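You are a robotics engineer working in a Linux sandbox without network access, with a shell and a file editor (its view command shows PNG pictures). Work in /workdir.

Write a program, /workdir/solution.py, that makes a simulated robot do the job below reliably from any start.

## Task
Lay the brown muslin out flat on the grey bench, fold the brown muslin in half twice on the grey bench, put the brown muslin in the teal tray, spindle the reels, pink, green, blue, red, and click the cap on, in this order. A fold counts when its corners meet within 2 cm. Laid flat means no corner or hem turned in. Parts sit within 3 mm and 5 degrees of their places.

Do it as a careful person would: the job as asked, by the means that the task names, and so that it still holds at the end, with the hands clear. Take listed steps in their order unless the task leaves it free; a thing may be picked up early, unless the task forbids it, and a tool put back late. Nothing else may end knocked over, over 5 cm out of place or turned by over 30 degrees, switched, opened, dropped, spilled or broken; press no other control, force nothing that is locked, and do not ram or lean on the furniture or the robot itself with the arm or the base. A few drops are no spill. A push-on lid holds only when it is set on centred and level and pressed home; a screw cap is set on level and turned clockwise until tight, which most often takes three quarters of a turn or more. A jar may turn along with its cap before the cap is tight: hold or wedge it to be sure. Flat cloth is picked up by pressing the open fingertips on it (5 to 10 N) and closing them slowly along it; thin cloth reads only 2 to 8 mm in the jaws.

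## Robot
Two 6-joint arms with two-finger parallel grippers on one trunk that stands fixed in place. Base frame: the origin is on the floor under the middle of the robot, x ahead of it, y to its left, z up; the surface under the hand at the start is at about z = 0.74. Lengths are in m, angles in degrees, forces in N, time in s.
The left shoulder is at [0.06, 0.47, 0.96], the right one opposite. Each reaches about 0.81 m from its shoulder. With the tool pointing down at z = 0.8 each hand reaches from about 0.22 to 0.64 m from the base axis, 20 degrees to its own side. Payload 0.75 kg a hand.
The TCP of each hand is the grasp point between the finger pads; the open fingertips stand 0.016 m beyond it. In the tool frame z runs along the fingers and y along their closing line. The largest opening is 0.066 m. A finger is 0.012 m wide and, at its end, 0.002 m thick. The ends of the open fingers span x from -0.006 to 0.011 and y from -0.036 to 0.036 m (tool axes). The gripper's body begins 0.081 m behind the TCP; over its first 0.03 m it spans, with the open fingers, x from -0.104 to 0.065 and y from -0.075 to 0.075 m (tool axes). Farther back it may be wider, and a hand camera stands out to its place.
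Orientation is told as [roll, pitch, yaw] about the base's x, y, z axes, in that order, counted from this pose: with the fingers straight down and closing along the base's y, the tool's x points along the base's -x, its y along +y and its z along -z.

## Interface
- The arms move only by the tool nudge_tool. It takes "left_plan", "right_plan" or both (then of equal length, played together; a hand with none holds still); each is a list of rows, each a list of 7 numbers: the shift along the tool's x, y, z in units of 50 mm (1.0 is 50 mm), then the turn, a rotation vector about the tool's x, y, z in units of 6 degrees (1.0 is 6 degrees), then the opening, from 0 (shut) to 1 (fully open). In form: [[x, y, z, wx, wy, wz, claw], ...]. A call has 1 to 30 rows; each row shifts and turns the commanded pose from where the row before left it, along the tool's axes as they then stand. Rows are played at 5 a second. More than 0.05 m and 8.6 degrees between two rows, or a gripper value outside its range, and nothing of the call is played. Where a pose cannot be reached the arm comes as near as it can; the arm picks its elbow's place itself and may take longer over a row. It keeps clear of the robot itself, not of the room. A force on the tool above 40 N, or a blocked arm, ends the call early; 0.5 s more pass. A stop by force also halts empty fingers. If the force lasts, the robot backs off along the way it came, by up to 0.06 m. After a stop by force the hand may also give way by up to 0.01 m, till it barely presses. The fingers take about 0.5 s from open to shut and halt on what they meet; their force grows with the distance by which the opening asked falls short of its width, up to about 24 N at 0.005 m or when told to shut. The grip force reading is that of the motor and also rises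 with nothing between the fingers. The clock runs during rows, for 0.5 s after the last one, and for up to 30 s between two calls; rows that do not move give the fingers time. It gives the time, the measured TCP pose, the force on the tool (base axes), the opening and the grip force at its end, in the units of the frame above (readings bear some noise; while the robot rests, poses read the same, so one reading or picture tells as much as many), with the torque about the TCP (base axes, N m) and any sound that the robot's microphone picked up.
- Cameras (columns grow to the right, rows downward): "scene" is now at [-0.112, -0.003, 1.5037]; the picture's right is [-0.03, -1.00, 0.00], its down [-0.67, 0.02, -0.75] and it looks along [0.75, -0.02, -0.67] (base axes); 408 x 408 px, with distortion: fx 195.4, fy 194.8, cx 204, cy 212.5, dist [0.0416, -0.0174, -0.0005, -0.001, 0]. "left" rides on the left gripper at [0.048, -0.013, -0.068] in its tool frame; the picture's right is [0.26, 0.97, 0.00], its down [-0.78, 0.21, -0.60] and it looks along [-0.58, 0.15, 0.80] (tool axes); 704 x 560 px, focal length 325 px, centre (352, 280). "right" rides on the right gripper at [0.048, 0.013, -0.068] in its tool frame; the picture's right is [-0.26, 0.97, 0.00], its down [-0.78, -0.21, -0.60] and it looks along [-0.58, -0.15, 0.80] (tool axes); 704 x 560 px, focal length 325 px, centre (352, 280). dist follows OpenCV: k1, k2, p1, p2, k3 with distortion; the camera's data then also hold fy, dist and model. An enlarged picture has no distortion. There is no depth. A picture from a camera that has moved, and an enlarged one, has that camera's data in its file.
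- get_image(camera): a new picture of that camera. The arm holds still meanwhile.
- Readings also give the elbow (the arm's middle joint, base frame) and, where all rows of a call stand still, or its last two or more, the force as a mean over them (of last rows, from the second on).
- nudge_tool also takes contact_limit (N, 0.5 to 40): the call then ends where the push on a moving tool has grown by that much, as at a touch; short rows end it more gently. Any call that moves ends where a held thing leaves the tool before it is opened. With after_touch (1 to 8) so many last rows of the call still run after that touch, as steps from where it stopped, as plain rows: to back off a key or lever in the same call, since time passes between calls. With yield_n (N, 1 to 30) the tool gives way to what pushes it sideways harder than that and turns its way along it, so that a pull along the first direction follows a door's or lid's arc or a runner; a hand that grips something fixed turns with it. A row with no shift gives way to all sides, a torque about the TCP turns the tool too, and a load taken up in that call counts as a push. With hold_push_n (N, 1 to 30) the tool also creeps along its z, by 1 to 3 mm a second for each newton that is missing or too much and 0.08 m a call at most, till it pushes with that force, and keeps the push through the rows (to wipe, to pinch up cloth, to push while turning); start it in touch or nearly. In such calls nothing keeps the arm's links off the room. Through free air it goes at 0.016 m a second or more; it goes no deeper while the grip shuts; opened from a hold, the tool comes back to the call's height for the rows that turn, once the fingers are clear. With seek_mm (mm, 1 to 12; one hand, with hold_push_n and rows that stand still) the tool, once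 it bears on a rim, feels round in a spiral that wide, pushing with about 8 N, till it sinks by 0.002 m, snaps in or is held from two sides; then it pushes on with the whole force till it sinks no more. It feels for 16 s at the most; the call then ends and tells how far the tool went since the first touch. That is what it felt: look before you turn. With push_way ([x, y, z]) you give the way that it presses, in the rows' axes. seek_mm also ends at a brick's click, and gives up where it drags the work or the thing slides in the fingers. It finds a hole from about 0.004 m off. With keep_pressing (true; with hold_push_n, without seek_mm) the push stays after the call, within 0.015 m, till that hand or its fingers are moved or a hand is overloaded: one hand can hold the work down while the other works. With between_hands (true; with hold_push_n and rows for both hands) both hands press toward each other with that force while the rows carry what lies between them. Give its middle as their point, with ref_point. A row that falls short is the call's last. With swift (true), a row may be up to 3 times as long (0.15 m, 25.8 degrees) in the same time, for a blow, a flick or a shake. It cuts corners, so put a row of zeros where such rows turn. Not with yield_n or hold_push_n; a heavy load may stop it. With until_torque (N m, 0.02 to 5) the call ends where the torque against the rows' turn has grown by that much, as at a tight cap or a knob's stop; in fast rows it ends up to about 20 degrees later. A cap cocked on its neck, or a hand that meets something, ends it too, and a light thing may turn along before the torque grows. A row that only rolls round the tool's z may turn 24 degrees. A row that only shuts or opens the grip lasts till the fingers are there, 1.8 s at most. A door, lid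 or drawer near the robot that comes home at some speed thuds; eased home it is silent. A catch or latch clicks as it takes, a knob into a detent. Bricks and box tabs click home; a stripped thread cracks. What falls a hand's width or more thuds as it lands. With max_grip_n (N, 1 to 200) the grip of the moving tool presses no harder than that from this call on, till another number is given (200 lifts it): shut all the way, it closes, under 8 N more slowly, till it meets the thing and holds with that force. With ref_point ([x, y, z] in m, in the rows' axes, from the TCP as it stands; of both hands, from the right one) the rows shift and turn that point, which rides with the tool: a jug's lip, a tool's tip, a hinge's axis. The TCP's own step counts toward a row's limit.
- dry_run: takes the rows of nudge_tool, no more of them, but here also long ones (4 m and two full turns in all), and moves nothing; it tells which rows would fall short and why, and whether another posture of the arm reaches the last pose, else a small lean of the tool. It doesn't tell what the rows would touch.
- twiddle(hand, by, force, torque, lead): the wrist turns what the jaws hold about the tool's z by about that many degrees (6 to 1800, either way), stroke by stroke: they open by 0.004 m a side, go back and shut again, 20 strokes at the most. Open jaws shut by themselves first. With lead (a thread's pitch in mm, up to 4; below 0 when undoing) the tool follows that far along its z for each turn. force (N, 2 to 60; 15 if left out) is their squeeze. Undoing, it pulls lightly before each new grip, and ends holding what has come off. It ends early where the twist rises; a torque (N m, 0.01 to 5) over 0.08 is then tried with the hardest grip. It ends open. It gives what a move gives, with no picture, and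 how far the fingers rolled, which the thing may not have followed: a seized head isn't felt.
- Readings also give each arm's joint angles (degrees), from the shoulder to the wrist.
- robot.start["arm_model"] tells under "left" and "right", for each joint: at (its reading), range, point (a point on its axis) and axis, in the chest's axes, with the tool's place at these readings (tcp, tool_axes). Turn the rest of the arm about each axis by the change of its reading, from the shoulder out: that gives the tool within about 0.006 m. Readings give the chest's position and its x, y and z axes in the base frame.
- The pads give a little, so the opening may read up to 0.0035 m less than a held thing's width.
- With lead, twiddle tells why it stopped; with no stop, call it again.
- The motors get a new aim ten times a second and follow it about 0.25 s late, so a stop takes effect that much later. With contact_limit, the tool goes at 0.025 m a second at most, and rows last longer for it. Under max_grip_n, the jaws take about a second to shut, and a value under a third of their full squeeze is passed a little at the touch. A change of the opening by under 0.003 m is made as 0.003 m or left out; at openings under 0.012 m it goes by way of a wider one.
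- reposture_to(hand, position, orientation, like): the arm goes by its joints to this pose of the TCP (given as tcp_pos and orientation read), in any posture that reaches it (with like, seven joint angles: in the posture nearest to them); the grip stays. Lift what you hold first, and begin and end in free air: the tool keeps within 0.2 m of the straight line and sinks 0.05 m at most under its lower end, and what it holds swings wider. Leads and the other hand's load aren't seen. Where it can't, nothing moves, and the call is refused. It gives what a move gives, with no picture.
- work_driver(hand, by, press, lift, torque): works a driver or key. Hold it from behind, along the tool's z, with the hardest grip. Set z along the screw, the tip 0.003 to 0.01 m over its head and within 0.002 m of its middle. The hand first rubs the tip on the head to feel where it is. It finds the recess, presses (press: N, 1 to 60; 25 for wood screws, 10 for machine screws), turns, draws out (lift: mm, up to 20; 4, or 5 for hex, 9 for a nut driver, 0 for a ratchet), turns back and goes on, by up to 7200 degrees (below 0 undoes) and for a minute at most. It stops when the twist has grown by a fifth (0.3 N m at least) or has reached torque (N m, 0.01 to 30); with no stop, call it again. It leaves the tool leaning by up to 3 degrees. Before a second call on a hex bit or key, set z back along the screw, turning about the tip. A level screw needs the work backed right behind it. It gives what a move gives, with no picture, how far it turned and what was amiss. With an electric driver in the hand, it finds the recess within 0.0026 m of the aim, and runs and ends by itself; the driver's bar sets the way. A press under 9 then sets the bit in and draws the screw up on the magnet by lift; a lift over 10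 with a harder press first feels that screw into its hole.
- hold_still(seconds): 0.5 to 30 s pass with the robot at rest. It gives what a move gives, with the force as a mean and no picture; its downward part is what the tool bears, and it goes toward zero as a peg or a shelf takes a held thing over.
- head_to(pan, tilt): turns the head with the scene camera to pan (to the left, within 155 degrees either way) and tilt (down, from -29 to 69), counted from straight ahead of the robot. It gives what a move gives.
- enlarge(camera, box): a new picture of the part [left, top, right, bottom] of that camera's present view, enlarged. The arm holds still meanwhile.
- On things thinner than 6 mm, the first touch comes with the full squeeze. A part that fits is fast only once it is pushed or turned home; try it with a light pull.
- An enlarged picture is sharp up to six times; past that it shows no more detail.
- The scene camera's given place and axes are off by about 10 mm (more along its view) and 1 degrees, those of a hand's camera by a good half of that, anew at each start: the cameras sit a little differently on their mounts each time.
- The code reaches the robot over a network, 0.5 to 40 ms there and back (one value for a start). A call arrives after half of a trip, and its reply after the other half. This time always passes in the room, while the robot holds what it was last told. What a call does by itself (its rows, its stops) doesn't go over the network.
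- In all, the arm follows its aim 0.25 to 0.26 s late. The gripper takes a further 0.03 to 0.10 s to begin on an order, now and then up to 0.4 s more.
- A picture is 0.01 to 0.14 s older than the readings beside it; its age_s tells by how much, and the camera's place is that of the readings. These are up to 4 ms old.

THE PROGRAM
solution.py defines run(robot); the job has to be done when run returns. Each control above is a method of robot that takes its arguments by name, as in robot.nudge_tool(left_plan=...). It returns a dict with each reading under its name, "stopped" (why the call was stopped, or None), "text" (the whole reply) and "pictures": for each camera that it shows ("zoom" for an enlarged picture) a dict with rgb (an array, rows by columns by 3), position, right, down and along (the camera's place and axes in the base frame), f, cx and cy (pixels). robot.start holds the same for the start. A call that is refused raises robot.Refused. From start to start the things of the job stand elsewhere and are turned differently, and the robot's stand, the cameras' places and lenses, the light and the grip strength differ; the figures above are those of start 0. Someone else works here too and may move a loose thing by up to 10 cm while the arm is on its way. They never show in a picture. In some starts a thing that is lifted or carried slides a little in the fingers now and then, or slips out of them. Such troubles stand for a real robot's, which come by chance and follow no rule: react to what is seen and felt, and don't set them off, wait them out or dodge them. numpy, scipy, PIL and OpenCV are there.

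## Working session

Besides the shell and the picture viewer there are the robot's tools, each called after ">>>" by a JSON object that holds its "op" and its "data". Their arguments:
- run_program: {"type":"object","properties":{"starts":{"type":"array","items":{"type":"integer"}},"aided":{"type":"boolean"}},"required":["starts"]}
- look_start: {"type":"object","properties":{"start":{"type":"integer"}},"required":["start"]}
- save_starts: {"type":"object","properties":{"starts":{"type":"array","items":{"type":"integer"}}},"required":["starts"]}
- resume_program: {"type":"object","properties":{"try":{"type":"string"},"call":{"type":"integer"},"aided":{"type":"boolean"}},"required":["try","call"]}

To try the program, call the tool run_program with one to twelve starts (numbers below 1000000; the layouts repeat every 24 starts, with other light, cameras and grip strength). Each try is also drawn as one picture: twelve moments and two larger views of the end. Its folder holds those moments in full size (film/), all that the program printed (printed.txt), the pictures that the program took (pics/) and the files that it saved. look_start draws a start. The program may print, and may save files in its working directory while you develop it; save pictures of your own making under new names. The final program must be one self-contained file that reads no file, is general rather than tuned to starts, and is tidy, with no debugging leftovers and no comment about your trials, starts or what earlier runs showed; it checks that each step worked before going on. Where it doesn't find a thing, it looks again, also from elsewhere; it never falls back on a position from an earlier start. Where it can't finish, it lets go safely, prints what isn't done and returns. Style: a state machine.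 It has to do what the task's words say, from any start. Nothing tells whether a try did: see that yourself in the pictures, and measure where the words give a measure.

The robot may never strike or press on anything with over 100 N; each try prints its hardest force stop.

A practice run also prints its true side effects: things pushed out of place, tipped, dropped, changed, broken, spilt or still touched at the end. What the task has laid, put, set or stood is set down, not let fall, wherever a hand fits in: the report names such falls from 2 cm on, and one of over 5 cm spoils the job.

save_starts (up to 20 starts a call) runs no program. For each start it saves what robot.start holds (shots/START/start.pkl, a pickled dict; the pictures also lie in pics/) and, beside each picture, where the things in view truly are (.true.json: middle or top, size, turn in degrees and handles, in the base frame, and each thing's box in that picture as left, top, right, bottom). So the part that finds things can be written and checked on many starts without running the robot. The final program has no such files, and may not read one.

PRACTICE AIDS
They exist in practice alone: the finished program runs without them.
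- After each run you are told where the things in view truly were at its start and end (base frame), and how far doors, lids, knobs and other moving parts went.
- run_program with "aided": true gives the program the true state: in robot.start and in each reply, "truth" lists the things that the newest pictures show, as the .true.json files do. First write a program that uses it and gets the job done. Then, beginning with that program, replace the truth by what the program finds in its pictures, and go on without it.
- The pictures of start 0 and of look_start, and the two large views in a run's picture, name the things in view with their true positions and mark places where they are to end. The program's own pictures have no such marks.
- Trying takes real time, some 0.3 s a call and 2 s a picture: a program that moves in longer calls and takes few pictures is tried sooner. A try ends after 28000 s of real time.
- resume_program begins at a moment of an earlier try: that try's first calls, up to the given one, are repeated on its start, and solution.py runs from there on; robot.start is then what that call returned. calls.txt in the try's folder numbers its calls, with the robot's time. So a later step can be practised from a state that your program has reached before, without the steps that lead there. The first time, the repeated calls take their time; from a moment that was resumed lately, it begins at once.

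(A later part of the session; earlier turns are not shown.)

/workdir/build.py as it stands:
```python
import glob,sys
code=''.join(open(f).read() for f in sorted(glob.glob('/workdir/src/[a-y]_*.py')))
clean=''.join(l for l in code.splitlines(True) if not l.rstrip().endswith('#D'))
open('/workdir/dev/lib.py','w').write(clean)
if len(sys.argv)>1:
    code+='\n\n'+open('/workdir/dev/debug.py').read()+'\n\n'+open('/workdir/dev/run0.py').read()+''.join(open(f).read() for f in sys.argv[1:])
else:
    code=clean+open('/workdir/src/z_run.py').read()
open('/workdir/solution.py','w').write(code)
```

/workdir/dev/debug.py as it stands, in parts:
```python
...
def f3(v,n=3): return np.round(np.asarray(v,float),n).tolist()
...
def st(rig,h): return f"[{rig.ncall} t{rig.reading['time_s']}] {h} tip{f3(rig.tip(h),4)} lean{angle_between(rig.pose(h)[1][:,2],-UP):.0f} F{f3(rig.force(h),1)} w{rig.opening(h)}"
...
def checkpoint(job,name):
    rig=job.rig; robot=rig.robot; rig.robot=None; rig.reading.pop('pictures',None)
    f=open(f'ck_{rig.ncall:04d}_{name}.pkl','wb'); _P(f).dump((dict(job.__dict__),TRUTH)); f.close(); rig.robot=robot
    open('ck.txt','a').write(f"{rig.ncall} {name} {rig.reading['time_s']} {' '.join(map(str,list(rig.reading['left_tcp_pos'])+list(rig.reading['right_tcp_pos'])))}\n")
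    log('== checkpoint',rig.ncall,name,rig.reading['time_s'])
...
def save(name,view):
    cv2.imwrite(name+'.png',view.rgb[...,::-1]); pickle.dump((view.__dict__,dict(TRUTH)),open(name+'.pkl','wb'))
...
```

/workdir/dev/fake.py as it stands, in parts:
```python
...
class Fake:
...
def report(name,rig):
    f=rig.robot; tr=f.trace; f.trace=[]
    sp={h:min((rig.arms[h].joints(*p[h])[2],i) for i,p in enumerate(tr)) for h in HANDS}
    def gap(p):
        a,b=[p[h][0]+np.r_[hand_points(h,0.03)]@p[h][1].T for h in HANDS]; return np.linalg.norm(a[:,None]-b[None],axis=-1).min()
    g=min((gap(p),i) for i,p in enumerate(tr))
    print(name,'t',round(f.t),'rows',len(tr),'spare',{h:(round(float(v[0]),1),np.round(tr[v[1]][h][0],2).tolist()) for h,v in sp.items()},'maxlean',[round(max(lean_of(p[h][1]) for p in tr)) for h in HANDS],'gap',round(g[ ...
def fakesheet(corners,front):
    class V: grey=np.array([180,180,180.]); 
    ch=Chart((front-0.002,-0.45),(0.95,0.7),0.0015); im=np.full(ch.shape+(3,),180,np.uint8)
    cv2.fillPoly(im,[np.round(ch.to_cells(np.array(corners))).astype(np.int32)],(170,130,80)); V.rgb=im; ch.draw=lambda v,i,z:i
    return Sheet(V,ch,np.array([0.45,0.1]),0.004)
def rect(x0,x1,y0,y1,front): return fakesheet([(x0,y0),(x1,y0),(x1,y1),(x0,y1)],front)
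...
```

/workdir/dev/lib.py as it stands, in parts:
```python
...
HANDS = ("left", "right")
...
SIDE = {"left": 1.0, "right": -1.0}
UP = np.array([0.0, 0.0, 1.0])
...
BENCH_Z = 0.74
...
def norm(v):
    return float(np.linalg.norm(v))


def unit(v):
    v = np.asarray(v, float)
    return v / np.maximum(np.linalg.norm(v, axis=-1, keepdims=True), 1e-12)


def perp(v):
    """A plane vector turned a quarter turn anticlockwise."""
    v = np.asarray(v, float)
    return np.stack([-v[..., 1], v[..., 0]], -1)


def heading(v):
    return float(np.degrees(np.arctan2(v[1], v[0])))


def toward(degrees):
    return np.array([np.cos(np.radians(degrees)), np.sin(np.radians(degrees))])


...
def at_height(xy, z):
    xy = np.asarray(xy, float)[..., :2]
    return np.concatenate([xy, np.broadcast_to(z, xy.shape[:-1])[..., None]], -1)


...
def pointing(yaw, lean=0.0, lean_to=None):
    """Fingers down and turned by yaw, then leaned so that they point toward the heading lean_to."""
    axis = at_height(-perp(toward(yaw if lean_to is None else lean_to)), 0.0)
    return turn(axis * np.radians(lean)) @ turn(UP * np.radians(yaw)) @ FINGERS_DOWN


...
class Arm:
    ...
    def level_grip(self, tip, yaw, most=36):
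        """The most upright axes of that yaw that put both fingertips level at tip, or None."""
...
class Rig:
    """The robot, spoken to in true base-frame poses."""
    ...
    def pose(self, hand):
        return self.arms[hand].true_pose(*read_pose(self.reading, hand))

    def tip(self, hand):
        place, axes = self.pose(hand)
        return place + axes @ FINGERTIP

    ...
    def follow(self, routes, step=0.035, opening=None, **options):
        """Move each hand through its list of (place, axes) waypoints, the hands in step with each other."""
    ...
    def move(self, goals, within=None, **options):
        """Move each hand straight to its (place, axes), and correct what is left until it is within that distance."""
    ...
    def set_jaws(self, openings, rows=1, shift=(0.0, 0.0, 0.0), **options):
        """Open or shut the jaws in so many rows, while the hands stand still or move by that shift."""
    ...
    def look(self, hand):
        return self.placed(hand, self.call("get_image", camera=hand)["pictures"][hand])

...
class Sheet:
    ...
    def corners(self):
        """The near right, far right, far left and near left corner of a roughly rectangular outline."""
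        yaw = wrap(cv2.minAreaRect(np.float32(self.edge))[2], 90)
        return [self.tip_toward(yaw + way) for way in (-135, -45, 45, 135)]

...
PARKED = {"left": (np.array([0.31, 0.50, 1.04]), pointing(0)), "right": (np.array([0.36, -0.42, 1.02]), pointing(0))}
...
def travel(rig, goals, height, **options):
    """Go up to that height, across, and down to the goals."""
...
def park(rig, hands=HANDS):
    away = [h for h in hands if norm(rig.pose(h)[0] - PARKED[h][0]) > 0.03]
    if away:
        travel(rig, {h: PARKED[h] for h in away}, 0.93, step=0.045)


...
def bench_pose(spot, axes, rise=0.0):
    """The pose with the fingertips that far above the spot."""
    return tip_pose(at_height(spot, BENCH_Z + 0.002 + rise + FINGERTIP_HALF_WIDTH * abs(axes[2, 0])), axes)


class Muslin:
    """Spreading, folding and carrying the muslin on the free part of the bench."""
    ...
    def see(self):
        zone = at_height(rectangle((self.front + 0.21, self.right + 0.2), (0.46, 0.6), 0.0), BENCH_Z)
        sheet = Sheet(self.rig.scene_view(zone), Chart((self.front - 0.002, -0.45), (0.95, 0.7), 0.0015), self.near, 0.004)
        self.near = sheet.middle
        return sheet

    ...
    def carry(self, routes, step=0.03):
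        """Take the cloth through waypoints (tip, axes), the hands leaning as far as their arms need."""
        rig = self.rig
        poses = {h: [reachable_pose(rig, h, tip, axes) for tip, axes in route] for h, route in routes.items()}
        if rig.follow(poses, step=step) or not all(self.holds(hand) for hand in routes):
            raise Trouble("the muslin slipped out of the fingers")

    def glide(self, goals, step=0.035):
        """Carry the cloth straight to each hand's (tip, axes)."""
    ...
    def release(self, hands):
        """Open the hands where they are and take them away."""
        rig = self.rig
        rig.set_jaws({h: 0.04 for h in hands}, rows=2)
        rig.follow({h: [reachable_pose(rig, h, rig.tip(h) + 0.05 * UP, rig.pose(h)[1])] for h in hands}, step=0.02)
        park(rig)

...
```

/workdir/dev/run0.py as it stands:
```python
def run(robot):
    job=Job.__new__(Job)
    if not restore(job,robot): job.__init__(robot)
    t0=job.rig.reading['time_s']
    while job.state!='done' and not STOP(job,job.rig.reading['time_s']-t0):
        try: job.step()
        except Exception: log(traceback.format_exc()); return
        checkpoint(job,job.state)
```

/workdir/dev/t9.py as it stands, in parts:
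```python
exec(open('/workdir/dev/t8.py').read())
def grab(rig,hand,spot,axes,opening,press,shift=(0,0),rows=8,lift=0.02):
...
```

View /workdir/view/a.png

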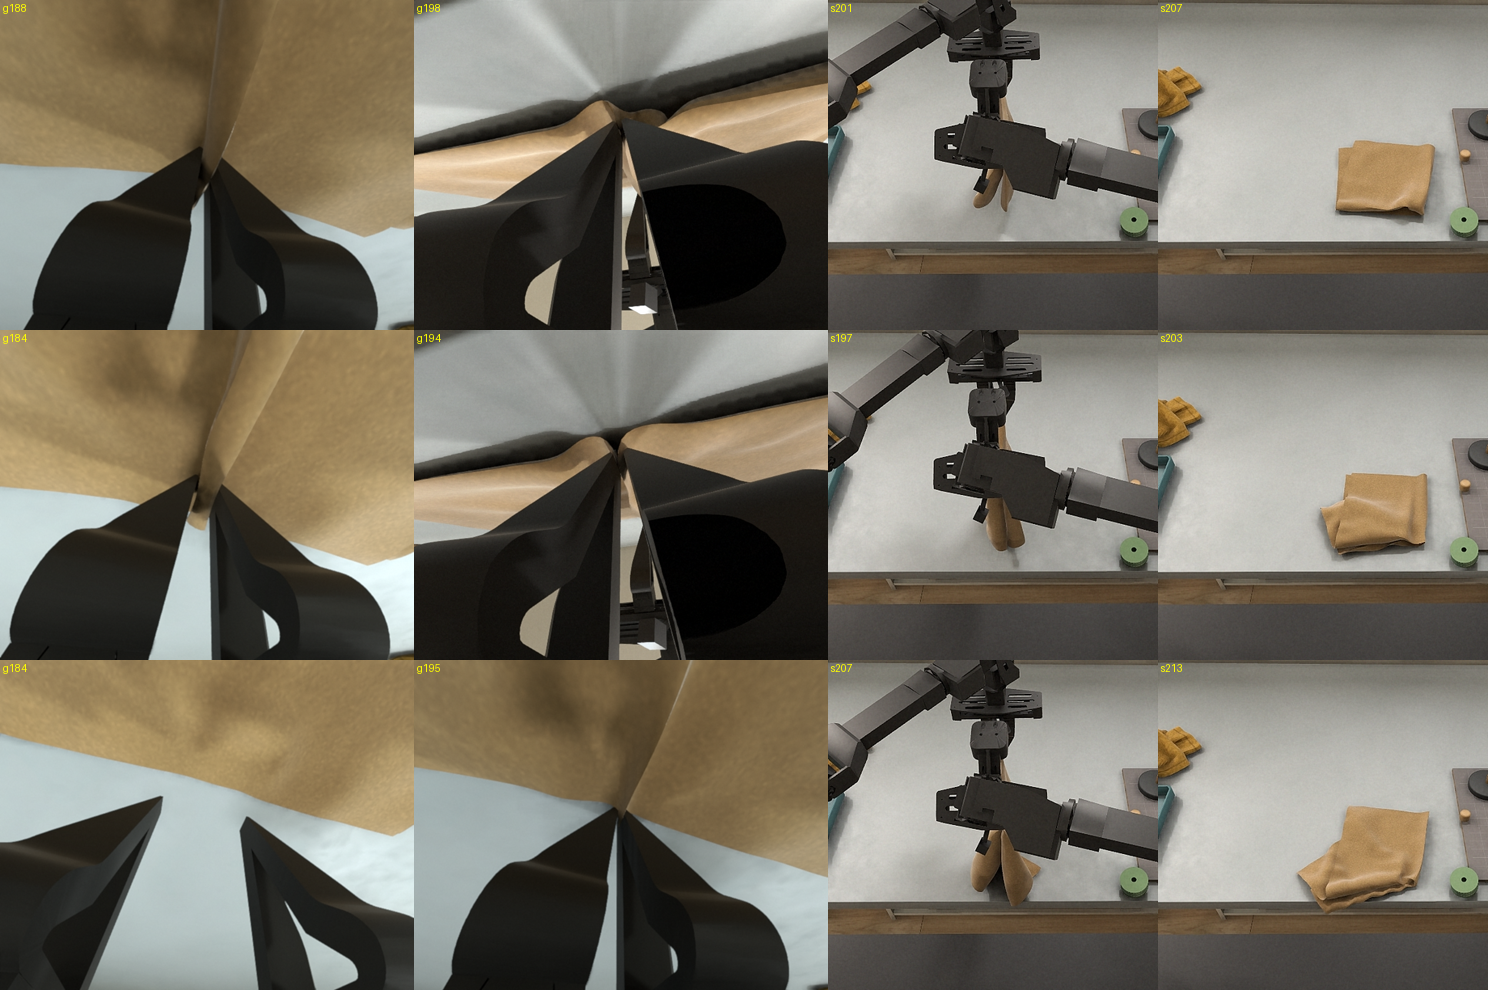

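```bash
cd /workdir && cat > dev/t11.py <<'E'
exec(open('/workdir/dev/t9.py').read())
RAMP=((0.2,0.19),(0.17,0.162),(0.11,0.11),(0.05,0.055),(0.02,0.025),(0,0.016))
def first(job,psi=10,off=0.0):
    m,rig=job.muslin,job.rig; nr,fr,fl,nl=[t.corner for t in m.see().corners()]
    p={'left':(nl+fl)/2,'right':(nr+fr)/2}; across=unit(p['left']-p['right']); yaw=heading(across)
    spots={h:p[h]-SIDE[h]*0.013*across-off*perp(across) for h in HANDS}; axes={h:rig.arms[h].level_grip(at_height(spots[h],BENCH_Z),yaw,45) for h in HANDS}
    travel(rig,{h:bench_pose(spots[h],axes[h],0.04) for h in HANDS},0.88,opening={h:0.042 for h in HANDS},step=0.045)
    for h in HANDS: grab(rig,h,spots[h],axes[h],0.042,6,rows=10,lift=0.012)
    span=norm(spots['left']-spots['right'])-0.004; mid=(spots['left']+spots['right'])/2
    m.glide({h:(at_height(mid+SIDE[h]*span/2*across,BENCH_Z+0.2),axes[h]) for h in HANDS},step=0.02)
    u=toward(psi); way=perp(u); end=np.array([m.front+0.04,0.14])+span/2*u; start=end-RAMP[0][0]*way
    m.carry({h:[(at_height(mid+t*(start-mid)+SIDE[h]*span/2*toward(yaw+t*(psi-yaw)),BENCH_Z+0.2),pointing(yaw+t*(psi-yaw))) for t in np.linspace(0.125,1,8)] for h in HANDS},step=0.025)
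    m.carry({h:[(at_height(end+SIDE[h]*span/2*u-back*way,BENCH_Z+up),pointing(psi)) for back,up in RAMP] for h in HANDS},step=0.015)
    log(st(rig,'left'),st(rig,'right'))
    m.release(HANDS); m.see(); checkpoint(job,'folded')
def second(job,lean=46,back=46,spring=0.03,low=0.028):
    m,rig=job.muslin,job.rig; tips=m.see().corners(); nr,fr,fl,nl=[t.corner for t in tips]
    u=unit(fr+fl-nr-nl); psi=heading(u); c={'left':nl,'right':nr}; bite=0.021
    spots={h:c[h]+bite*toward(psi-SIDE[h]*45) for h in HANDS}; axes={h:pointing(psi-SIDE[h]*45,lean) for h in HANDS}
    travel(rig,{h:bench_pose(spots[h],axes[h],0.04) for h in HANDS},0.88,opening={h:0.064 for h in HANDS},step=0.045)
    for h in HANDS: grab(rig,h,spots[h],axes[h],0.064,5,rows=8,lift=0.012)
    span=norm(spots['left']-spots['right'])-0.012; y=m.right+0.125
    over={h:pointing(SIDE[h]*45,-back) for h in HANDS}
    m.glide({h:(np.array([m.front-0.0,y+SIDE[h]*span/2,BENCH_Z+0.2]),over[h]) for h in HANDS},step=0.02)
    sh=m.see(); [save(f'o{rig.ncall:03d}{h}', rig.look(h)) for h in HANDS]
    T=tcorners(rig); T=T[np.argsort(T[:,2])[:2]]; c=T.mean(0)[:2]; log('lower',f3(c),st(rig,'left'),st(rig,'right'))
    goal={'right':c+(-spring,0.018),'left':c+(-spring,0.018+span)}
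    m.carry({h:[(at_height(rig.tip(h)[:2]+t*(goal[h]-rig.tip(h)[:2]),BENCH_Z+up),over[h]) for t,up in ((0.25,0.15),(0.5,0.095),(0.75,0.052),(0.9,0.035),(1,low))] for h in HANDS},step=0.018)
    log(st(rig,'left'),st(rig,'right')); m.see(); [save(f'o{rig.ncall:03d}{h}', rig.look(h)) for h in HANDS]
    rig.set_jaws({h:0.04 for h in HANDS},rows=2)
    rig.follow({h:[(rig.pose(h)[0]-0.03*rig.pose(h)[1][:,2]+0.02*UP,rig.pose(h)[1])] for h in HANDS},step=0.02); park(rig); m.see()
EXPERIMENTS=[lambda job:(first(job),second(job))]
E
cat > /tmp/fk.py <<'E'
import sys; sys.path.insert(0,'/workdir/dev')
from fake import *
src=open('/workdir/dev/t11.py').read().split('\n',1)[1]
log=lambda *a:None; st=lambda *a:''; f3=lambda *a:''; save=checkpoint=lambda *a:None
def grab(rig,hand,spot,axes,*a,**k): rig.move({hand:bench_pose(spot,axes)}); rig.set_jaws({hand:0.0})
exec(src)
class J: pass
for front,right in ((0.28,-0.1),(0.23,-0.05)):
  for psi in (0,10,20):
    job=J(); rig=job.rig=Rig(Fake(14)); rig.move(PARKED); rig.robot.trace=[]; rig.look=lambda h:None; rig.ncall=0
    m=job.muslin=Muslin(rig,front,right,[]); x,y=m.place
    m.see=lambda:rect(x,x+0.352,y-0.02,y+0.332,front)
    try: first(job,psi)
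    except Trouble as e: print(e); rig.move(PARKED)
    report('first',rig)
    u=toward(psi); a=np.array([front+0.04,0.145])-0.013*u
    m.see=lambda:fakesheet([a,a-0.174*perp(u),a-0.174*perp(u)+0.352*u,a+0.352*u],front)
    tcorners=lambda rig:np.array([[front+0.21,right+0.04,0.74]]*2)
    try: second(job)
    except Trouble as e: print(e)
    report('second',rig)
E
python build.py dev/t11.py; OMP_NUM_THREADS=1 python /tmp/fk.py
```

```text
first t 30 rows 105 spare {'left': (0.3, [0.64, 0.12, 0.78]), 'right': (2.5, [0.49, -0.05, 0.76])} maxlean [66, 26] gap 0.054 64
the left hand cannot reach [0.32 0.13 0.88]Traceback (most recent call last):
  File "/tmp/fk.py", line 21, in <module>
    report('second',rig)
    ~~~~~~^^^^^^^^^^^^^^
  File "/workdir/dev/fake.py", line 21, in report
    sp={h:min((rig.arms[h].joints(*p[h])[2],i) for i,p in enumerate(tr)) for h in HANDS}
          ~~~^^^^^^^^^^^^^^^^^^^^^^^^^^^^^^^^^^^^^^^^^^^^^^^^^^^^^^^^^^^
ValueError: min() iterable argument is empty
```

```bash
cd /workdir; ls; wc -l src/*.py dev/*.py; cat build.py; cat dev/t11.py; cat /tmp/fk.py
```

```text
build.py
dev
m
pics
runs
shots
solution.py
src
start0
view
   292 src/a_geometry.py
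   129 src/b_rig.py
   327 src/c_vision.py
   250 src/d_calibration.py
    59 src/e_handling.py
   379 src/g_muslin.py
    88 src/y_job.py
     0 src/z_run.py
   100 dev/base.py
    20 dev/calo.py
    61 dev/debug.py
    53 dev/fake.py
    46 dev/job0.py
    16 dev/kin.py
  1506 dev/lib.py
    15 dev/mont.py
     8 dev/run0.py
    16 dev/run1.py
    21 dev/sheet.py
    66 dev/t1.py
    25 dev/t10.py
    32 dev/t11.py
    54 dev/t2.py
    80 dev/t3.py
    92 dev/t4.py
   100 dev/t5.py
    10 dev/t6.py
    16 dev/t7.py
    31 dev/t8.py
    42 dev/t9.py
    25 dev/t_cal.py
  3959 total
import glob,sys
code=''.join(open(f).read() for f in sorted(glob.glob('/workdir/src/[a-y]_*.py')))
clean=''.join(l for l in code.splitlines(True) if not l.rstrip().endswith('#D'))
open('/workdir/dev/lib.py','w').write(clean)
if len(sys.argv)>1:
    code+='\n\n'+open('/workdir/dev/debug.py').read()+'\n\n'+open('/workdir/dev/run0.py').read()+''.join(open(f).read() for f in sys.argv[1:])
else:
    code=clean+open('/workdir/src/z_run.py').read()
open('/workdir/solution.py','w').write(code)
exec(open('/workdir/dev/t9.py').read())
RAMP=((0.2,0.19),(0.17,0.162),(0.11,0.11),(0.05,0.055),(0.02,0.025),(0,0.016))
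def first(job,psi=10,off=0.0):
    m,rig=job.muslin,job.rig; nr,fr,fl,nl=[t.corner for t in m.see().corners()]
    p={'left':(nl+fl)/2,'right':(nr+fr)/2}; across=unit(p['left']-p['right']); yaw=heading(across)
    spots={h:p[h]-SIDE[h]*0.013*across-off*perp(across) for h in HANDS}; axes={h:rig.arms[h].level_grip(at_height(spots[h],BENCH_Z),yaw,45) for h in HANDS}
    travel(rig,{h:bench_pose(spots[h],axes[h],0.04) for h in HANDS},0.88,opening={h:0.042 for h in HANDS},step=0.045)
    for h in HANDS: grab(rig,h,spots[h],axes[h],0.042,6,rows=10,lift=0.012)
    span=norm(spots['left']-spots['right'])-0.004; mid=(spots['left']+spots['right'])/2
    m.glide({h:(at_height(mid+SIDE[h]*span/2*across,BENCH_Z+0.2),axes[h]) for h in HANDS},step=0.02)
    u=toward(psi); way=perp(u); end=np.array([m.front+0.04,0.14])+span/2*u; start=end-RAMP[0][0]*way
    m.carry({h:[(at_height(mid+t*(start-mid)+SIDE[h]*span/2*toward(yaw+t*(psi-yaw)),BENCH_Z+0.2),pointing(yaw+t*(psi-yaw))) for t in np.linspace(0.125,1,8)] for h in HANDS},step=0.025)
    m.carry({h:[(at_height(end+SIDE[h]*span/2*u-back*way,BENCH_Z+up),pointing(psi)) for back,up in RAMP] for h in HANDS},step=0.015)
    log(st(rig,'left'),st(rig,'right'))
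    m.release(HANDS); m.see(); checkpoint(job,'folded')
def second(job,lean=46,back=46,spring=0.03,low=0.028):
    m,rig=job.muslin,job.rig; tips=m.see().corners(); nr,fr,fl,nl=[t.corner for t in tips]
    u=unit(fr+fl-nr-nl); psi=heading(u); c={'left':nl,'right':nr}; bite=0.021
    spots={h:c[h]+bite*toward(psi-SIDE[h]*45) for h in HANDS}; axes={h:pointing(psi-SIDE[h]*45,lean) for h in HANDS}
    travel(rig,{h:bench_pose(spots[h],axes[h],0.04) for h in HANDS},0.88,opening={h:0.064 for h in HANDS},step=0.045)
    for h in HANDS: grab(rig,h,spots[h],axes[h],0.064,5,rows=8,lift=0.012)
    span=norm(spots['left']-spots['right'])-0.012; y=m.right+0.125
    over={h:pointing(SIDE[h]*45,-back) for h in HANDS}
    m.glide({h:(np.array([m.front-0.0,y+SIDE[h]*span/2,BENCH_Z+0.2]),over[h]) for h in HANDS},step=0.02)
    sh=m.see(); [save(f'o{rig.ncall:03d}{h}', rig.look(h)) for h in HANDS]
    T=tcorners(rig); T=T[np.argsort(T[:,2])[:2]]; c=T.mean(0)[:2]; log('lower',f3(c),st(rig,'left'),st(rig,'right'))
    goal={'right':c+(-spring,0.018),'left':c+(-spring,0.018+span)}
    m.carry({h:[(at_height(rig.tip(h)[:2]+t*(goal[h]-rig.tip(h)[:2]),BENCH_Z+up),over[h]) for t,up in ((0.25,0.15),(0.5,0.095),(0.75,0.052),(0.9,0.035),(1,low))] for h in HANDS},step=0.018)
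    log(st(rig,'left'),st(rig,'right')); m.see(); [save(f'o{rig.ncall:03d}{h}', rig.look(h)) for h in HANDS]
    rig.set_jaws({h:0.04 for h in HANDS},rows=2)
    rig.follow({h:[(rig.pose(h)[0]-0.03*rig.pose(h)[1][:,2]+0.02*UP,rig.pose(h)[1])] for h in HANDS},step=0.02); park(rig); m.see()
EXPERIMENTS=[lambda job:(first(job),second(job))]
import sys; sys.path.insert(0,'/workdir/dev')
from fake import *
src=open('/workdir/dev/t11.py').read().split('\n',1)[1]
log=lambda *a:None; st=lambda *a:''; f3=lambda *a:''; save=checkpoint=lambda *a:None
def grab(rig,hand,spot,axes,*a,**k): rig.move({hand:bench_pose(spot,axes)}); rig.set_jaws({hand:0.0})
exec(src)
class J: pass
for front,right in ((0.28,-0.1),(0.23,-0.05)):
  for psi in (0,10,20):
    job=J(); rig=job.rig=Rig(Fake(14)); rig.move(PARKED); rig.robot.trace=[]; rig.look=lambda h:None; rig.ncall=0
    m=job.muslin=Muslin(rig,front,right,[]); x,y=m.place
    m.see=lambda:rect(x,x+0.352,y-0.02,y+0.332,front)
    try: first(job,psi)
    except Trouble as e: print(e); rig.move(PARKED)
    report('first',rig)
    u=toward(psi); a=np.array([front+0.04,0.145])-0.013*u
    m.see=lambda:fakesheet([a,a-0.174*perp(u),a-0.174*perp(u)+0.352*u,a+0.352*u],front)
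    tcorners=lambda rig:np.array([[front+0.21,right+0.04,0.74]]*2)
    try: second(job)
    except Trouble as e: print(e)
    report('second',rig)
```

```bash
cd /workdir; cat src/a_geometry.py src/b_rig.py
```

```text
"""Lay the muslin flat, fold it twice, put it in the tray, spindle the four reels and click the cap on."""
import copy
import itertools
from collections import namedtuple

import cv2
import numpy as np
from scipy.optimize import least_squares
from scipy.spatial.transform import Rotation

cv2.setNumThreads(1)

# ---------------------------------------------------------------- the robot and the things of the job

HANDS = ("left", "right")
OTHER = {"left": "right", "right": "left"}
SIDE = {"left": 1.0, "right": -1.0}
UP = np.array([0.0, 0.0, 1.0])
FINGERS_DOWN = np.diag([-1.0, 1.0, -1.0])
FULL_OPENING = 0.066
ELBOW_ROOM = 0.045                              # how far sideways an elbow may swing behind its shoulder
FINGERTIP = np.array([0.0034, 0.0, 0.015])      # middle of the fingers' end, tool frame
FINGERTIP_HALF_WIDTH = 0.005
# Outline edges of the finger on the tool's +y side with the jaws shut: back, tip and inner edge.
FINGER_EDGES = np.array([[[0.00812, 0.00124, 0.0164], [0.01425, 0.01506, -0.0146]],
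                         [[0.00800, -0.00005, 0.0153], [-0.00160, -0.00032, 0.0147]],
                         [[-0.00104, -0.00026, 0.0164], [-0.01607, 0.00395, -0.0246]]])

BENCH_Z = 0.74
BOARD_SIZE = np.array([0.30, 0.19])
BOARD_Z = BENCH_Z + 0.009
TRAY_SIZE, TRAY_HEIGHT, TRAY_FLOOR = 0.25, 0.03, 0.005
REEL_RADIUS = {"pink": 0.028, "green": 0.026, "blue": 0.024, "red": 0.022}   # in spindling order
REEL_HEIGHT = 0.022
CAP_RADIUS, CAP_HEIGHT = 0.011, 0.017
SPINDLE_HEIGHT, SPINDLE_FOOT_RADIUS = 0.112, 0.042
CLOTH_SIDE = 0.352


class Trouble(Exception):
    """A step did not work; the state machine decides how to go on."""


# ---------------------------------------------------------------- geometry

def norm(v):
    return float(np.linalg.norm(v))


def unit(v):
    v = np.asarray(v, float)
    return v / np.maximum(np.linalg.norm(v, axis=-1, keepdims=True), 1e-12)


def perp(v):
    """A plane vector turned a quarter turn anticlockwise."""
    v = np.asarray(v, float)
    return np.stack([-v[..., 1], v[..., 0]], -1)


def heading(v):
    return float(np.degrees(np.arctan2(v[1], v[0])))


def toward(degrees):
    return np.array([np.cos(np.radians(degrees)), np.sin(np.radians(degrees))])


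def wrap(degrees, period=360.0):
    return (degrees + period / 2) % period - period / 2


def at_height(xy, z):
    xy = np.asarray(xy, float)[..., :2]
    return np.concatenate([xy, np.broadcast_to(z, xy.shape[:-1])[..., None]], -1)


def turn(rotvec):
    return Rotation.from_rotvec(rotvec).as_matrix()


def rotvec_of(matrix):
    return Rotation.from_matrix(matrix).as_rotvec()


def angle_between(a, b):
    return float(np.degrees(np.arccos(np.clip(unit(a) @ unit(b), -1, 1))))


def turn_onto(a, b):
    """The shortest rotation that takes direction a to direction b."""
    return turn(unit(np.cross(a, b)) * np.radians(angle_between(a, b)))


def pointing(yaw, lean=0.0, lean_to=None):
    """Fingers down and turned by yaw, then leaned so that they point toward the heading lean_to."""
    axis = at_height(-perp(toward(yaw if lean_to is None else lean_to)), 0.0)
    return turn(axis * np.radians(lean)) @ turn(UP * np.radians(yaw)) @ FINGERS_DOWN


def rectangle(centre, size, yaw):
    """The four corners, anticlockwise."""
    u = toward(yaw)
    half = np.array([[1, 1], [-1, 1], [-1, -1], [1, -1]]) * np.asarray(size) / 2
    return np.asarray(centre)[:2] + half @ np.array([u, perp(u)])


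class View:
    """A pinhole picture with the camera's place in the base frame."""

    def __init__(self, picture):
        self.rgb = picture["rgb"]
        self.place = np.array(picture["position"], float)
        u, _, vt = np.linalg.svd(np.array([picture["right"], picture["down"], picture["along"]], float).T)
        self.axes = u @ vt
        self.focal = np.array([picture["f"], picture.get("fy", picture["f"])], float)
        self.centre = np.array([picture["cx"], picture["cy"]], float) - 0.5
        self.size = np.array(self.rgb.shape[1::-1])
        self.grey = None        # the colour of the bench to this camera

    def moved(self, place, axes):
        view = copy.copy(self)
        view.place, view.axes = place, axes
        return view

    def depth(self, points):
        return (np.asarray(points) - self.place) @ self.axes[:, 2]

    def project(self, points):
        local = (np.asarray(points, float) - self.place) @ self.axes
        return local[..., :2] / np.maximum(local[..., 2:], 1e-3) * self.focal + self.centre

    def sees(self, points, margin=2):
        uv = self.project(points)
        return (self.depth(points) > 0.02) & np.all((uv >= margin) & (uv <= self.size - 1 - margin), -1)

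    def ray(self, uv):
        return unit(at_height((np.asarray(uv, float) - self.centre) / self.focal, 1.0) @ self.axes.T)

    def on_plane(self, uv, point, normal):
        ray = self.ray(uv)
        return self.place + ray * ((np.asarray(point) - self.place) @ normal / (ray @ normal))[..., None]

    def on_level(self, uv, z):
        return self.on_plane(uv, UP * z, UP)


def triangulate(views, pixels):
    """The point nearest to the rays through the pixels, and its largest distance from them."""
    across = [np.eye(3) - np.outer(v.ray(uv), v.ray(uv)) for v, uv in zip(views, pixels)]
    point = np.linalg.solve(sum(across), sum(a @ v.place for a, v in zip(across, views)))
    return point, max(norm(a @ (point - v.place)) for a, v in zip(across, views))


class Arm:
    """Reach of one arm, and the difference between its read and its true pose.

    errors holds six joint offsets, the shift and tilt of the arm's base, and the shift and turn
    of the hand camera on its mount."""

    ERROR_SPREAD = np.r_[np.radians([1.2, 0.5, 0.5, 4.0, 2.0, 2.5]), [0.005] * 3, np.radians([0.3] * 2),
                         [0.007] * 3, np.radians([0.6] * 3)]
    JOINT_STIFFNESS = np.array([43.0, 200.0, 170.0, 10.0, 37.0, 10.0])      # N m per radian

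    def __init__(self, hand, start):
        model = start["arm_model"][hand]
        points = np.array(model["point"]) + start["chest position"]
        self.shoulder = points[1]
        self.upper, self.fore = norm(points[3] - points[1]), norm(points[5] - points[3])
        self.hand = norm(np.array(model["tcp"]) + start["chest position"] - points[5])
        upper_lean = angle_between(points[3] - points[1], UP) * np.sign(
            (points[3] - points[1])[:2] @ (points[5] - points[1])[:2])
        self.upper_limit = upper_lean + model["range"][1][1] - model["at"][1]
        place, axes = read_pose(start, hand)
        camera = View(start["pictures"][hand])
        self.mount = axes.T @ (camera.place - place), axes.T @ camera.axes
        self.errors = np.zeros(len(self.ERROR_SPREAD))

    def joints(self, place, axes):
        """Points and axes of the six joints for a pose, and how far it stays inside the arm's limits (degrees)."""
        wrist = place - self.hand * axes[:, 2]
        span = wrist - self.shoulder
        out = at_height(unit(span[:2]), 0.0)
        length = np.clip(norm(span), 0.05, self.upper + self.fore - 1e-6)
        bend = np.arccos(np.clip((self.upper ** 2 + length ** 2 - self.fore ** 2) / (2 * self.upper * length), -1, 1))
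        lean = np.arctan2(norm(span[:2]), span[2]) - bend
        elbow = self.shoulder + self.upper * (np.sin(lean) * out + np.cos(lean) * UP)
        fore, pitch = unit(wrist - elbow), np.cross(UP, out)
        wrist_axis = unit(np.cross(fore, axes[:, 2]))
        wrist_bend = angle_between(fore, axes[:, 2])
        spare = min(np.degrees(bend) - 9, self.upper_limit - np.degrees(lean) - 2, wrist_bend - 10, 122 - wrist_bend,
                    100 - angle_between(pitch, wrist_axis), 168 - angle_between(wrist_axis, axes[:, 1]),
                    np.degrees(lean) + 20, 200 * (ELBOW_ROOM - abs(elbow[1] - self.shoulder[1]) * (lean < 0)))
        return (np.array([self.shoulder, self.shoulder, elbow, wrist, wrist, wrist]),
                np.array([UP, pitch, pitch, fore, wrist_axis, axes[:, 2]]), spare)

    def error_motion(self, points, axes, errors):
        """Rotation and shift from read to true, for one or many postures."""
        rotation, shift = turn([errors[9], errors[10], 0.0]), errors[6:9]
        shift = shift + self.shoulder - rotation @ self.shoulder
        for k in range(6):
            joint, point = turn(axes[..., k, :] * errors[k]), points[..., k, :, None]
            shift = shift + (rotation @ (point - joint @ point))[..., 0]
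            rotation = rotation @ joint
        return rotation, shift

    def true_pose(self, place, axes):
        rotation, shift = self.error_motion(*self.joints(place, axes)[:2], self.errors)
        return rotation @ place + shift, rotation @ axes

    def pose_to_read(self, place, axes):
        read = place, axes
        for _ in range(3):
            rotation, shift = self.error_motion(*self.joints(*read)[:2], self.errors)
            read = rotation.T @ (place - shift), rotation.T @ axes
        return read

    def camera_mount(self, errors=None):
        errors = self.errors if errors is None else errors
        return self.mount[0] + errors[11:14], self.mount[1] @ turn(errors[14:17])

    def spare(self, place, axes):
        return self.joints(*self.pose_to_read(place, axes))[2]

    def pressing_pose(self, place, axes, force):
        """Where to send the soft arm so that it stays at this pose and bears on what it touches with that force."""
        points, ways, _ = self.joints(place, axes)
        levers = np.cross(ways, place + axes @ FINGERTIP - points)
        give = levers @ force / self.JOINT_STIFFNESS
        return place + give @ np.cross(ways, place - points), turn(give @ ways) @ axes

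    def heading_to(self, place):
        return heading(np.asarray(place)[:2] - self.shoulder[:2])

    def reaches(self, tip, axes):
        place = tip - axes @ FINGERTIP
        return self.joints(place, axes)[2] > -8 and self.spare(place, axes) > 0

    def leaned_to_reach(self, tip, axes, most=90):
        """These axes, leaned away from the shoulder just far enough for the fingertips to reach tip, or None."""
        pivot = at_height(-perp(toward(self.heading_to(tip))), 0.0)
        for lean in range(0, most + 1, 3):
            leaned = turn(pivot * np.radians(lean)) @ axes
            if self.reaches(tip, leaned):
                return leaned
        return None

    def level_grip(self, tip, yaw, most=36):
        """The most upright axes of that yaw that put both fingertips level at tip, or None."""
        if abs(wrap(yaw - self.heading_to(tip))) <= 125:
            for lean in range(0, most + 1, 3):
                if all(self.reaches(tip + UP * rise, pointing(yaw, lean)) for rise in (-0.015, 0.02)):
                    return pointing(yaw, lean)
        return None


def tip_pose(tip, axes):
    return np.asarray(tip, float) - axes @ FINGERTIP, axes


def lean_of(axes):
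    return angle_between(axes[:, 2], -UP)


def yaw_of(axes):
    return heading(-perp(axes[:2, 1]))


def hand_points(hand, opening):
    """Points on the fingers, and on the body and camera of a hand, in its tool frame."""
    back = np.arange(0.0, 0.09, 0.008)
    fingers = [np.c_[x + slope * back, side * (opening / 2 + 0.002 + thick * back), 0.015 - back]
               for x, slope in ((-0.002, -0.37), (0.003, 0.0), (0.008, 0.2)) for side in (1, -1) for thick in (0.0, 0.45)]
    body = np.stack(np.meshgrid(np.linspace(-0.104, 0.065, 12), np.linspace(-0.075, 0.075, 11), [-0.081, -0.11, -0.14]), -1)
    lens = np.array([[0.26 * SIDE[hand], 0.97, 0.0], [-0.78, 0.21 * SIDE[hand], -0.6], [-0.58, 0.15 * SIDE[hand], 0.8]])
    cube = np.stack(np.meshgrid([-0.022, 0, 0.022], [-0.022, 0, 0.022], [0.0, -0.03]), -1).reshape(-1, 3) @ lens
    return np.concatenate(fingers), np.r_[body.reshape(-1, 3), cube + [0.048, -0.013 * SIDE[hand], -0.068]]


def clearance(hand, pose, opening, posts):
    """The least distance from a hand to the posts (x, y, radius, top), and from its body to the bench."""
    fingers, body = (pose[0] + points @ pose[1].T for points in hand_points(hand, opening))
    points, least = np.r_[fingers, body], body[:, 2].min() - BENCH_Z
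    for x, y, radius, top in posts:
        aside, above = np.hypot(points[:, 0] - x, points[:, 1] - y) - radius, points[:, 2] - top
        least = min(least, np.min(np.hypot(np.maximum(aside, 0), np.maximum(above, 0)) + np.minimum(np.maximum(aside, above), 0)))
    return least


def read_pose(reading, hand):
    axes = Rotation.from_euler("xyz", reading[hand + "_orientation"], degrees=True).as_matrix() @ FINGERS_DOWN
    return np.array(reading[hand + "_tcp_pos"], float), axes


# ---------------------------------------------------------------- moving and looking

class Rig:
    """The robot, spoken to in true base-frame poses."""

    def __init__(self, robot):
        self.robot = robot
        self.reading = dict(robot.start)
        self.arms = {h: Arm(h, robot.start) for h in HANDS}
        self.aim = {h: read_pose(self.reading, h) for h in HANDS}
        self.jaws = {h: self.opening(h) for h in HANDS}
        self.scene_error = np.zeros(6)
        self.scene = None
        self.grey = {}

    def call(self, control, **arguments):
        reply = getattr(self.robot, control)(**arguments)
        self.reading.update(reply)
        return reply

    def pose(self, hand):
        return self.arms[hand].true_pose(*read_pose(self.reading, hand))

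    def tip(self, hand):
        place, axes = self.pose(hand)
        return place + axes @ FINGERTIP

    def opening(self, hand):
        return self.reading[hand + "_opening"]

    def force(self, hand):
        return np.array(self.reading[hand + "_contact_force"], float)

    def aimed_pose(self, hand):
        return self.arms[hand].true_pose(*self.aim[hand])

    def play(self, paths, pressing=False, **options):
        """Play equally long lists of (place, axes, opening); tells why the motion was stopped, if it was.

        Rows count from where the hand is, so that sag and friction are made up for. While it is
        pressing they count from where it was last sent."""
        plans = {}
        for hand, path in paths.items():
            place, axes = self.aim[hand]
            plans[hand] = []
            for goal_place, goal_axes, opening in path:
                next_place, next_axes = self.arms[hand].pose_to_read(goal_place, goal_axes)
                row = [*(axes.T @ (next_place - place) / 0.05), *(np.degrees(rotvec_of(axes.T @ next_axes)) / 6),
                       min(max(opening / FULL_OPENING, 0.0), 1.0)]
                plans[hand].append([float(x) for x in row])
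                place, axes = next_place, next_axes
            self.aim[hand], self.jaws[hand] = (place, axes), path[-1][2]
        stopped = None
        for first in range(0, len(next(iter(plans.values()))), 30):
            rows = {hand + "_plan": plan[first:first + 30] for hand, plan in plans.items()}
            stopped = self.call("nudge_tool", **rows, **options)["stopped"]
            if stopped:
                break
        if stopped or not pressing:
            for hand in paths:
                self.aim[hand] = read_pose(self.reading, hand)
        return stopped

    def follow(self, routes, step=0.035, opening=None, **options):
        """Move each hand through its list of (place, axes) waypoints, the hands in step with each other."""
        routes = {h: [self.aimed_pose(h)] + list(route) for h, route in routes.items()}
        legs = [max(max(norm(r[i + 1][0] - r[i][0]) / step, norm(rotvec_of(r[i][1].T @ r[i + 1][1])) / 0.1, 0.05)
                    for r in routes.values()) for i in range(len(next(iter(routes.values()))) - 1)]
        count = int(np.ceil(sum(legs)))
        pace = np.r_[0.5, np.ones(count - 1), 0.5] if count > 1 else np.ones(1)
        progress = np.interp(np.cumsum(pace) / pace.sum() * sum(legs), np.r_[0, np.cumsum(legs)], range(len(legs) + 1))
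        paths = {}
        for hand, route in routes.items():
            width = (opening or {}).get(hand, self.jaws[hand])
            paths[hand] = []
            for t in progress:
                i = min(int(t), len(legs) - 1)
                (p0, a0), (p1, a1) = route[i], route[i + 1]
                place, axes = p0 + (t - i) * (p1 - p0), a0 @ turn((t - i) * rotvec_of(a0.T @ a1))
                paths[hand].append((place, axes, width))
        return self.play(paths, **options)

    def move(self, goals, within=None, **options):
        """Move each hand straight to its (place, axes), and correct what is left until it is within that distance."""
        stopped = self.follow({h: [goal] for h, goal in goals.items()}, **options)
        for _ in range(4 if within else 0):
            off = {h: [goal] for h, goal in goals.items() if norm(self.pose(h)[0] - goal[0]) > within}
            if stopped or not off:
                break
            stopped = self.follow(off)
        return stopped

    def set_jaws(self, openings, rows=1, shift=(0.0, 0.0, 0.0), **options):
        """Open or shut the jaws in so many rows, while the hands stand still or move by that shift."""
        plans = {}
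        for hand, width in openings.items():
            place, axes = self.aim[hand]
            step = [float(x) for x in axes.T @ shift / rows / 0.05]
            plans[hand + "_plan"] = [step + [0.0] * 3 + [float(np.clip(w / FULL_OPENING, 0, 1))]
                                     for w in np.linspace(self.jaws[hand], width, rows + 1)[1:]]
            self.aim[hand], self.jaws[hand] = (place + shift, axes), width
        return self.call("nudge_tool", **plans, **options)["stopped"]

    def placed(self, camera, picture):
        """The picture as a View from where its camera truly is."""
        view = View(picture)
        view.grey = self.grey.get(camera)
        if camera == "scene":
            return view.moved(view.place + self.scene_error[:3], turn(self.scene_error[3:]) @ view.axes)
        place, axes = self.pose(camera)
        offset, mount = self.arms[camera].camera_mount()
        return view.moved(place + axes @ offset, axes @ mount)

    def look(self, hand):
        return self.placed(hand, self.call("get_image", camera=hand)["pictures"][hand])

    def enlarge(self, camera, whole, points, margin=0.0):
        """An enlarged picture of the part of the whole view that holds the points."""
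        uv = whole.project(points).reshape(-1, 2)
        pad = margin * whole.focal[0] / float(np.min(whole.depth(points)))
        half = np.clip(np.max((np.ptp(uv, axis=0) / 2 + pad) / whole.size), 1 / 12, 0.5) * whole.size
        middle = np.clip((uv.min(0) + uv.max(0)) / 2, half, whole.size - half)
        box = [float(x) for x in np.r_[middle - half, middle + half]]
        return self.placed(camera, self.call("enlarge", camera=camera, box=box)["pictures"]["zoom"])

    def scene_view(self, points, margin=0.0):
        return self.enlarge("scene", self.scene, points, margin)
```

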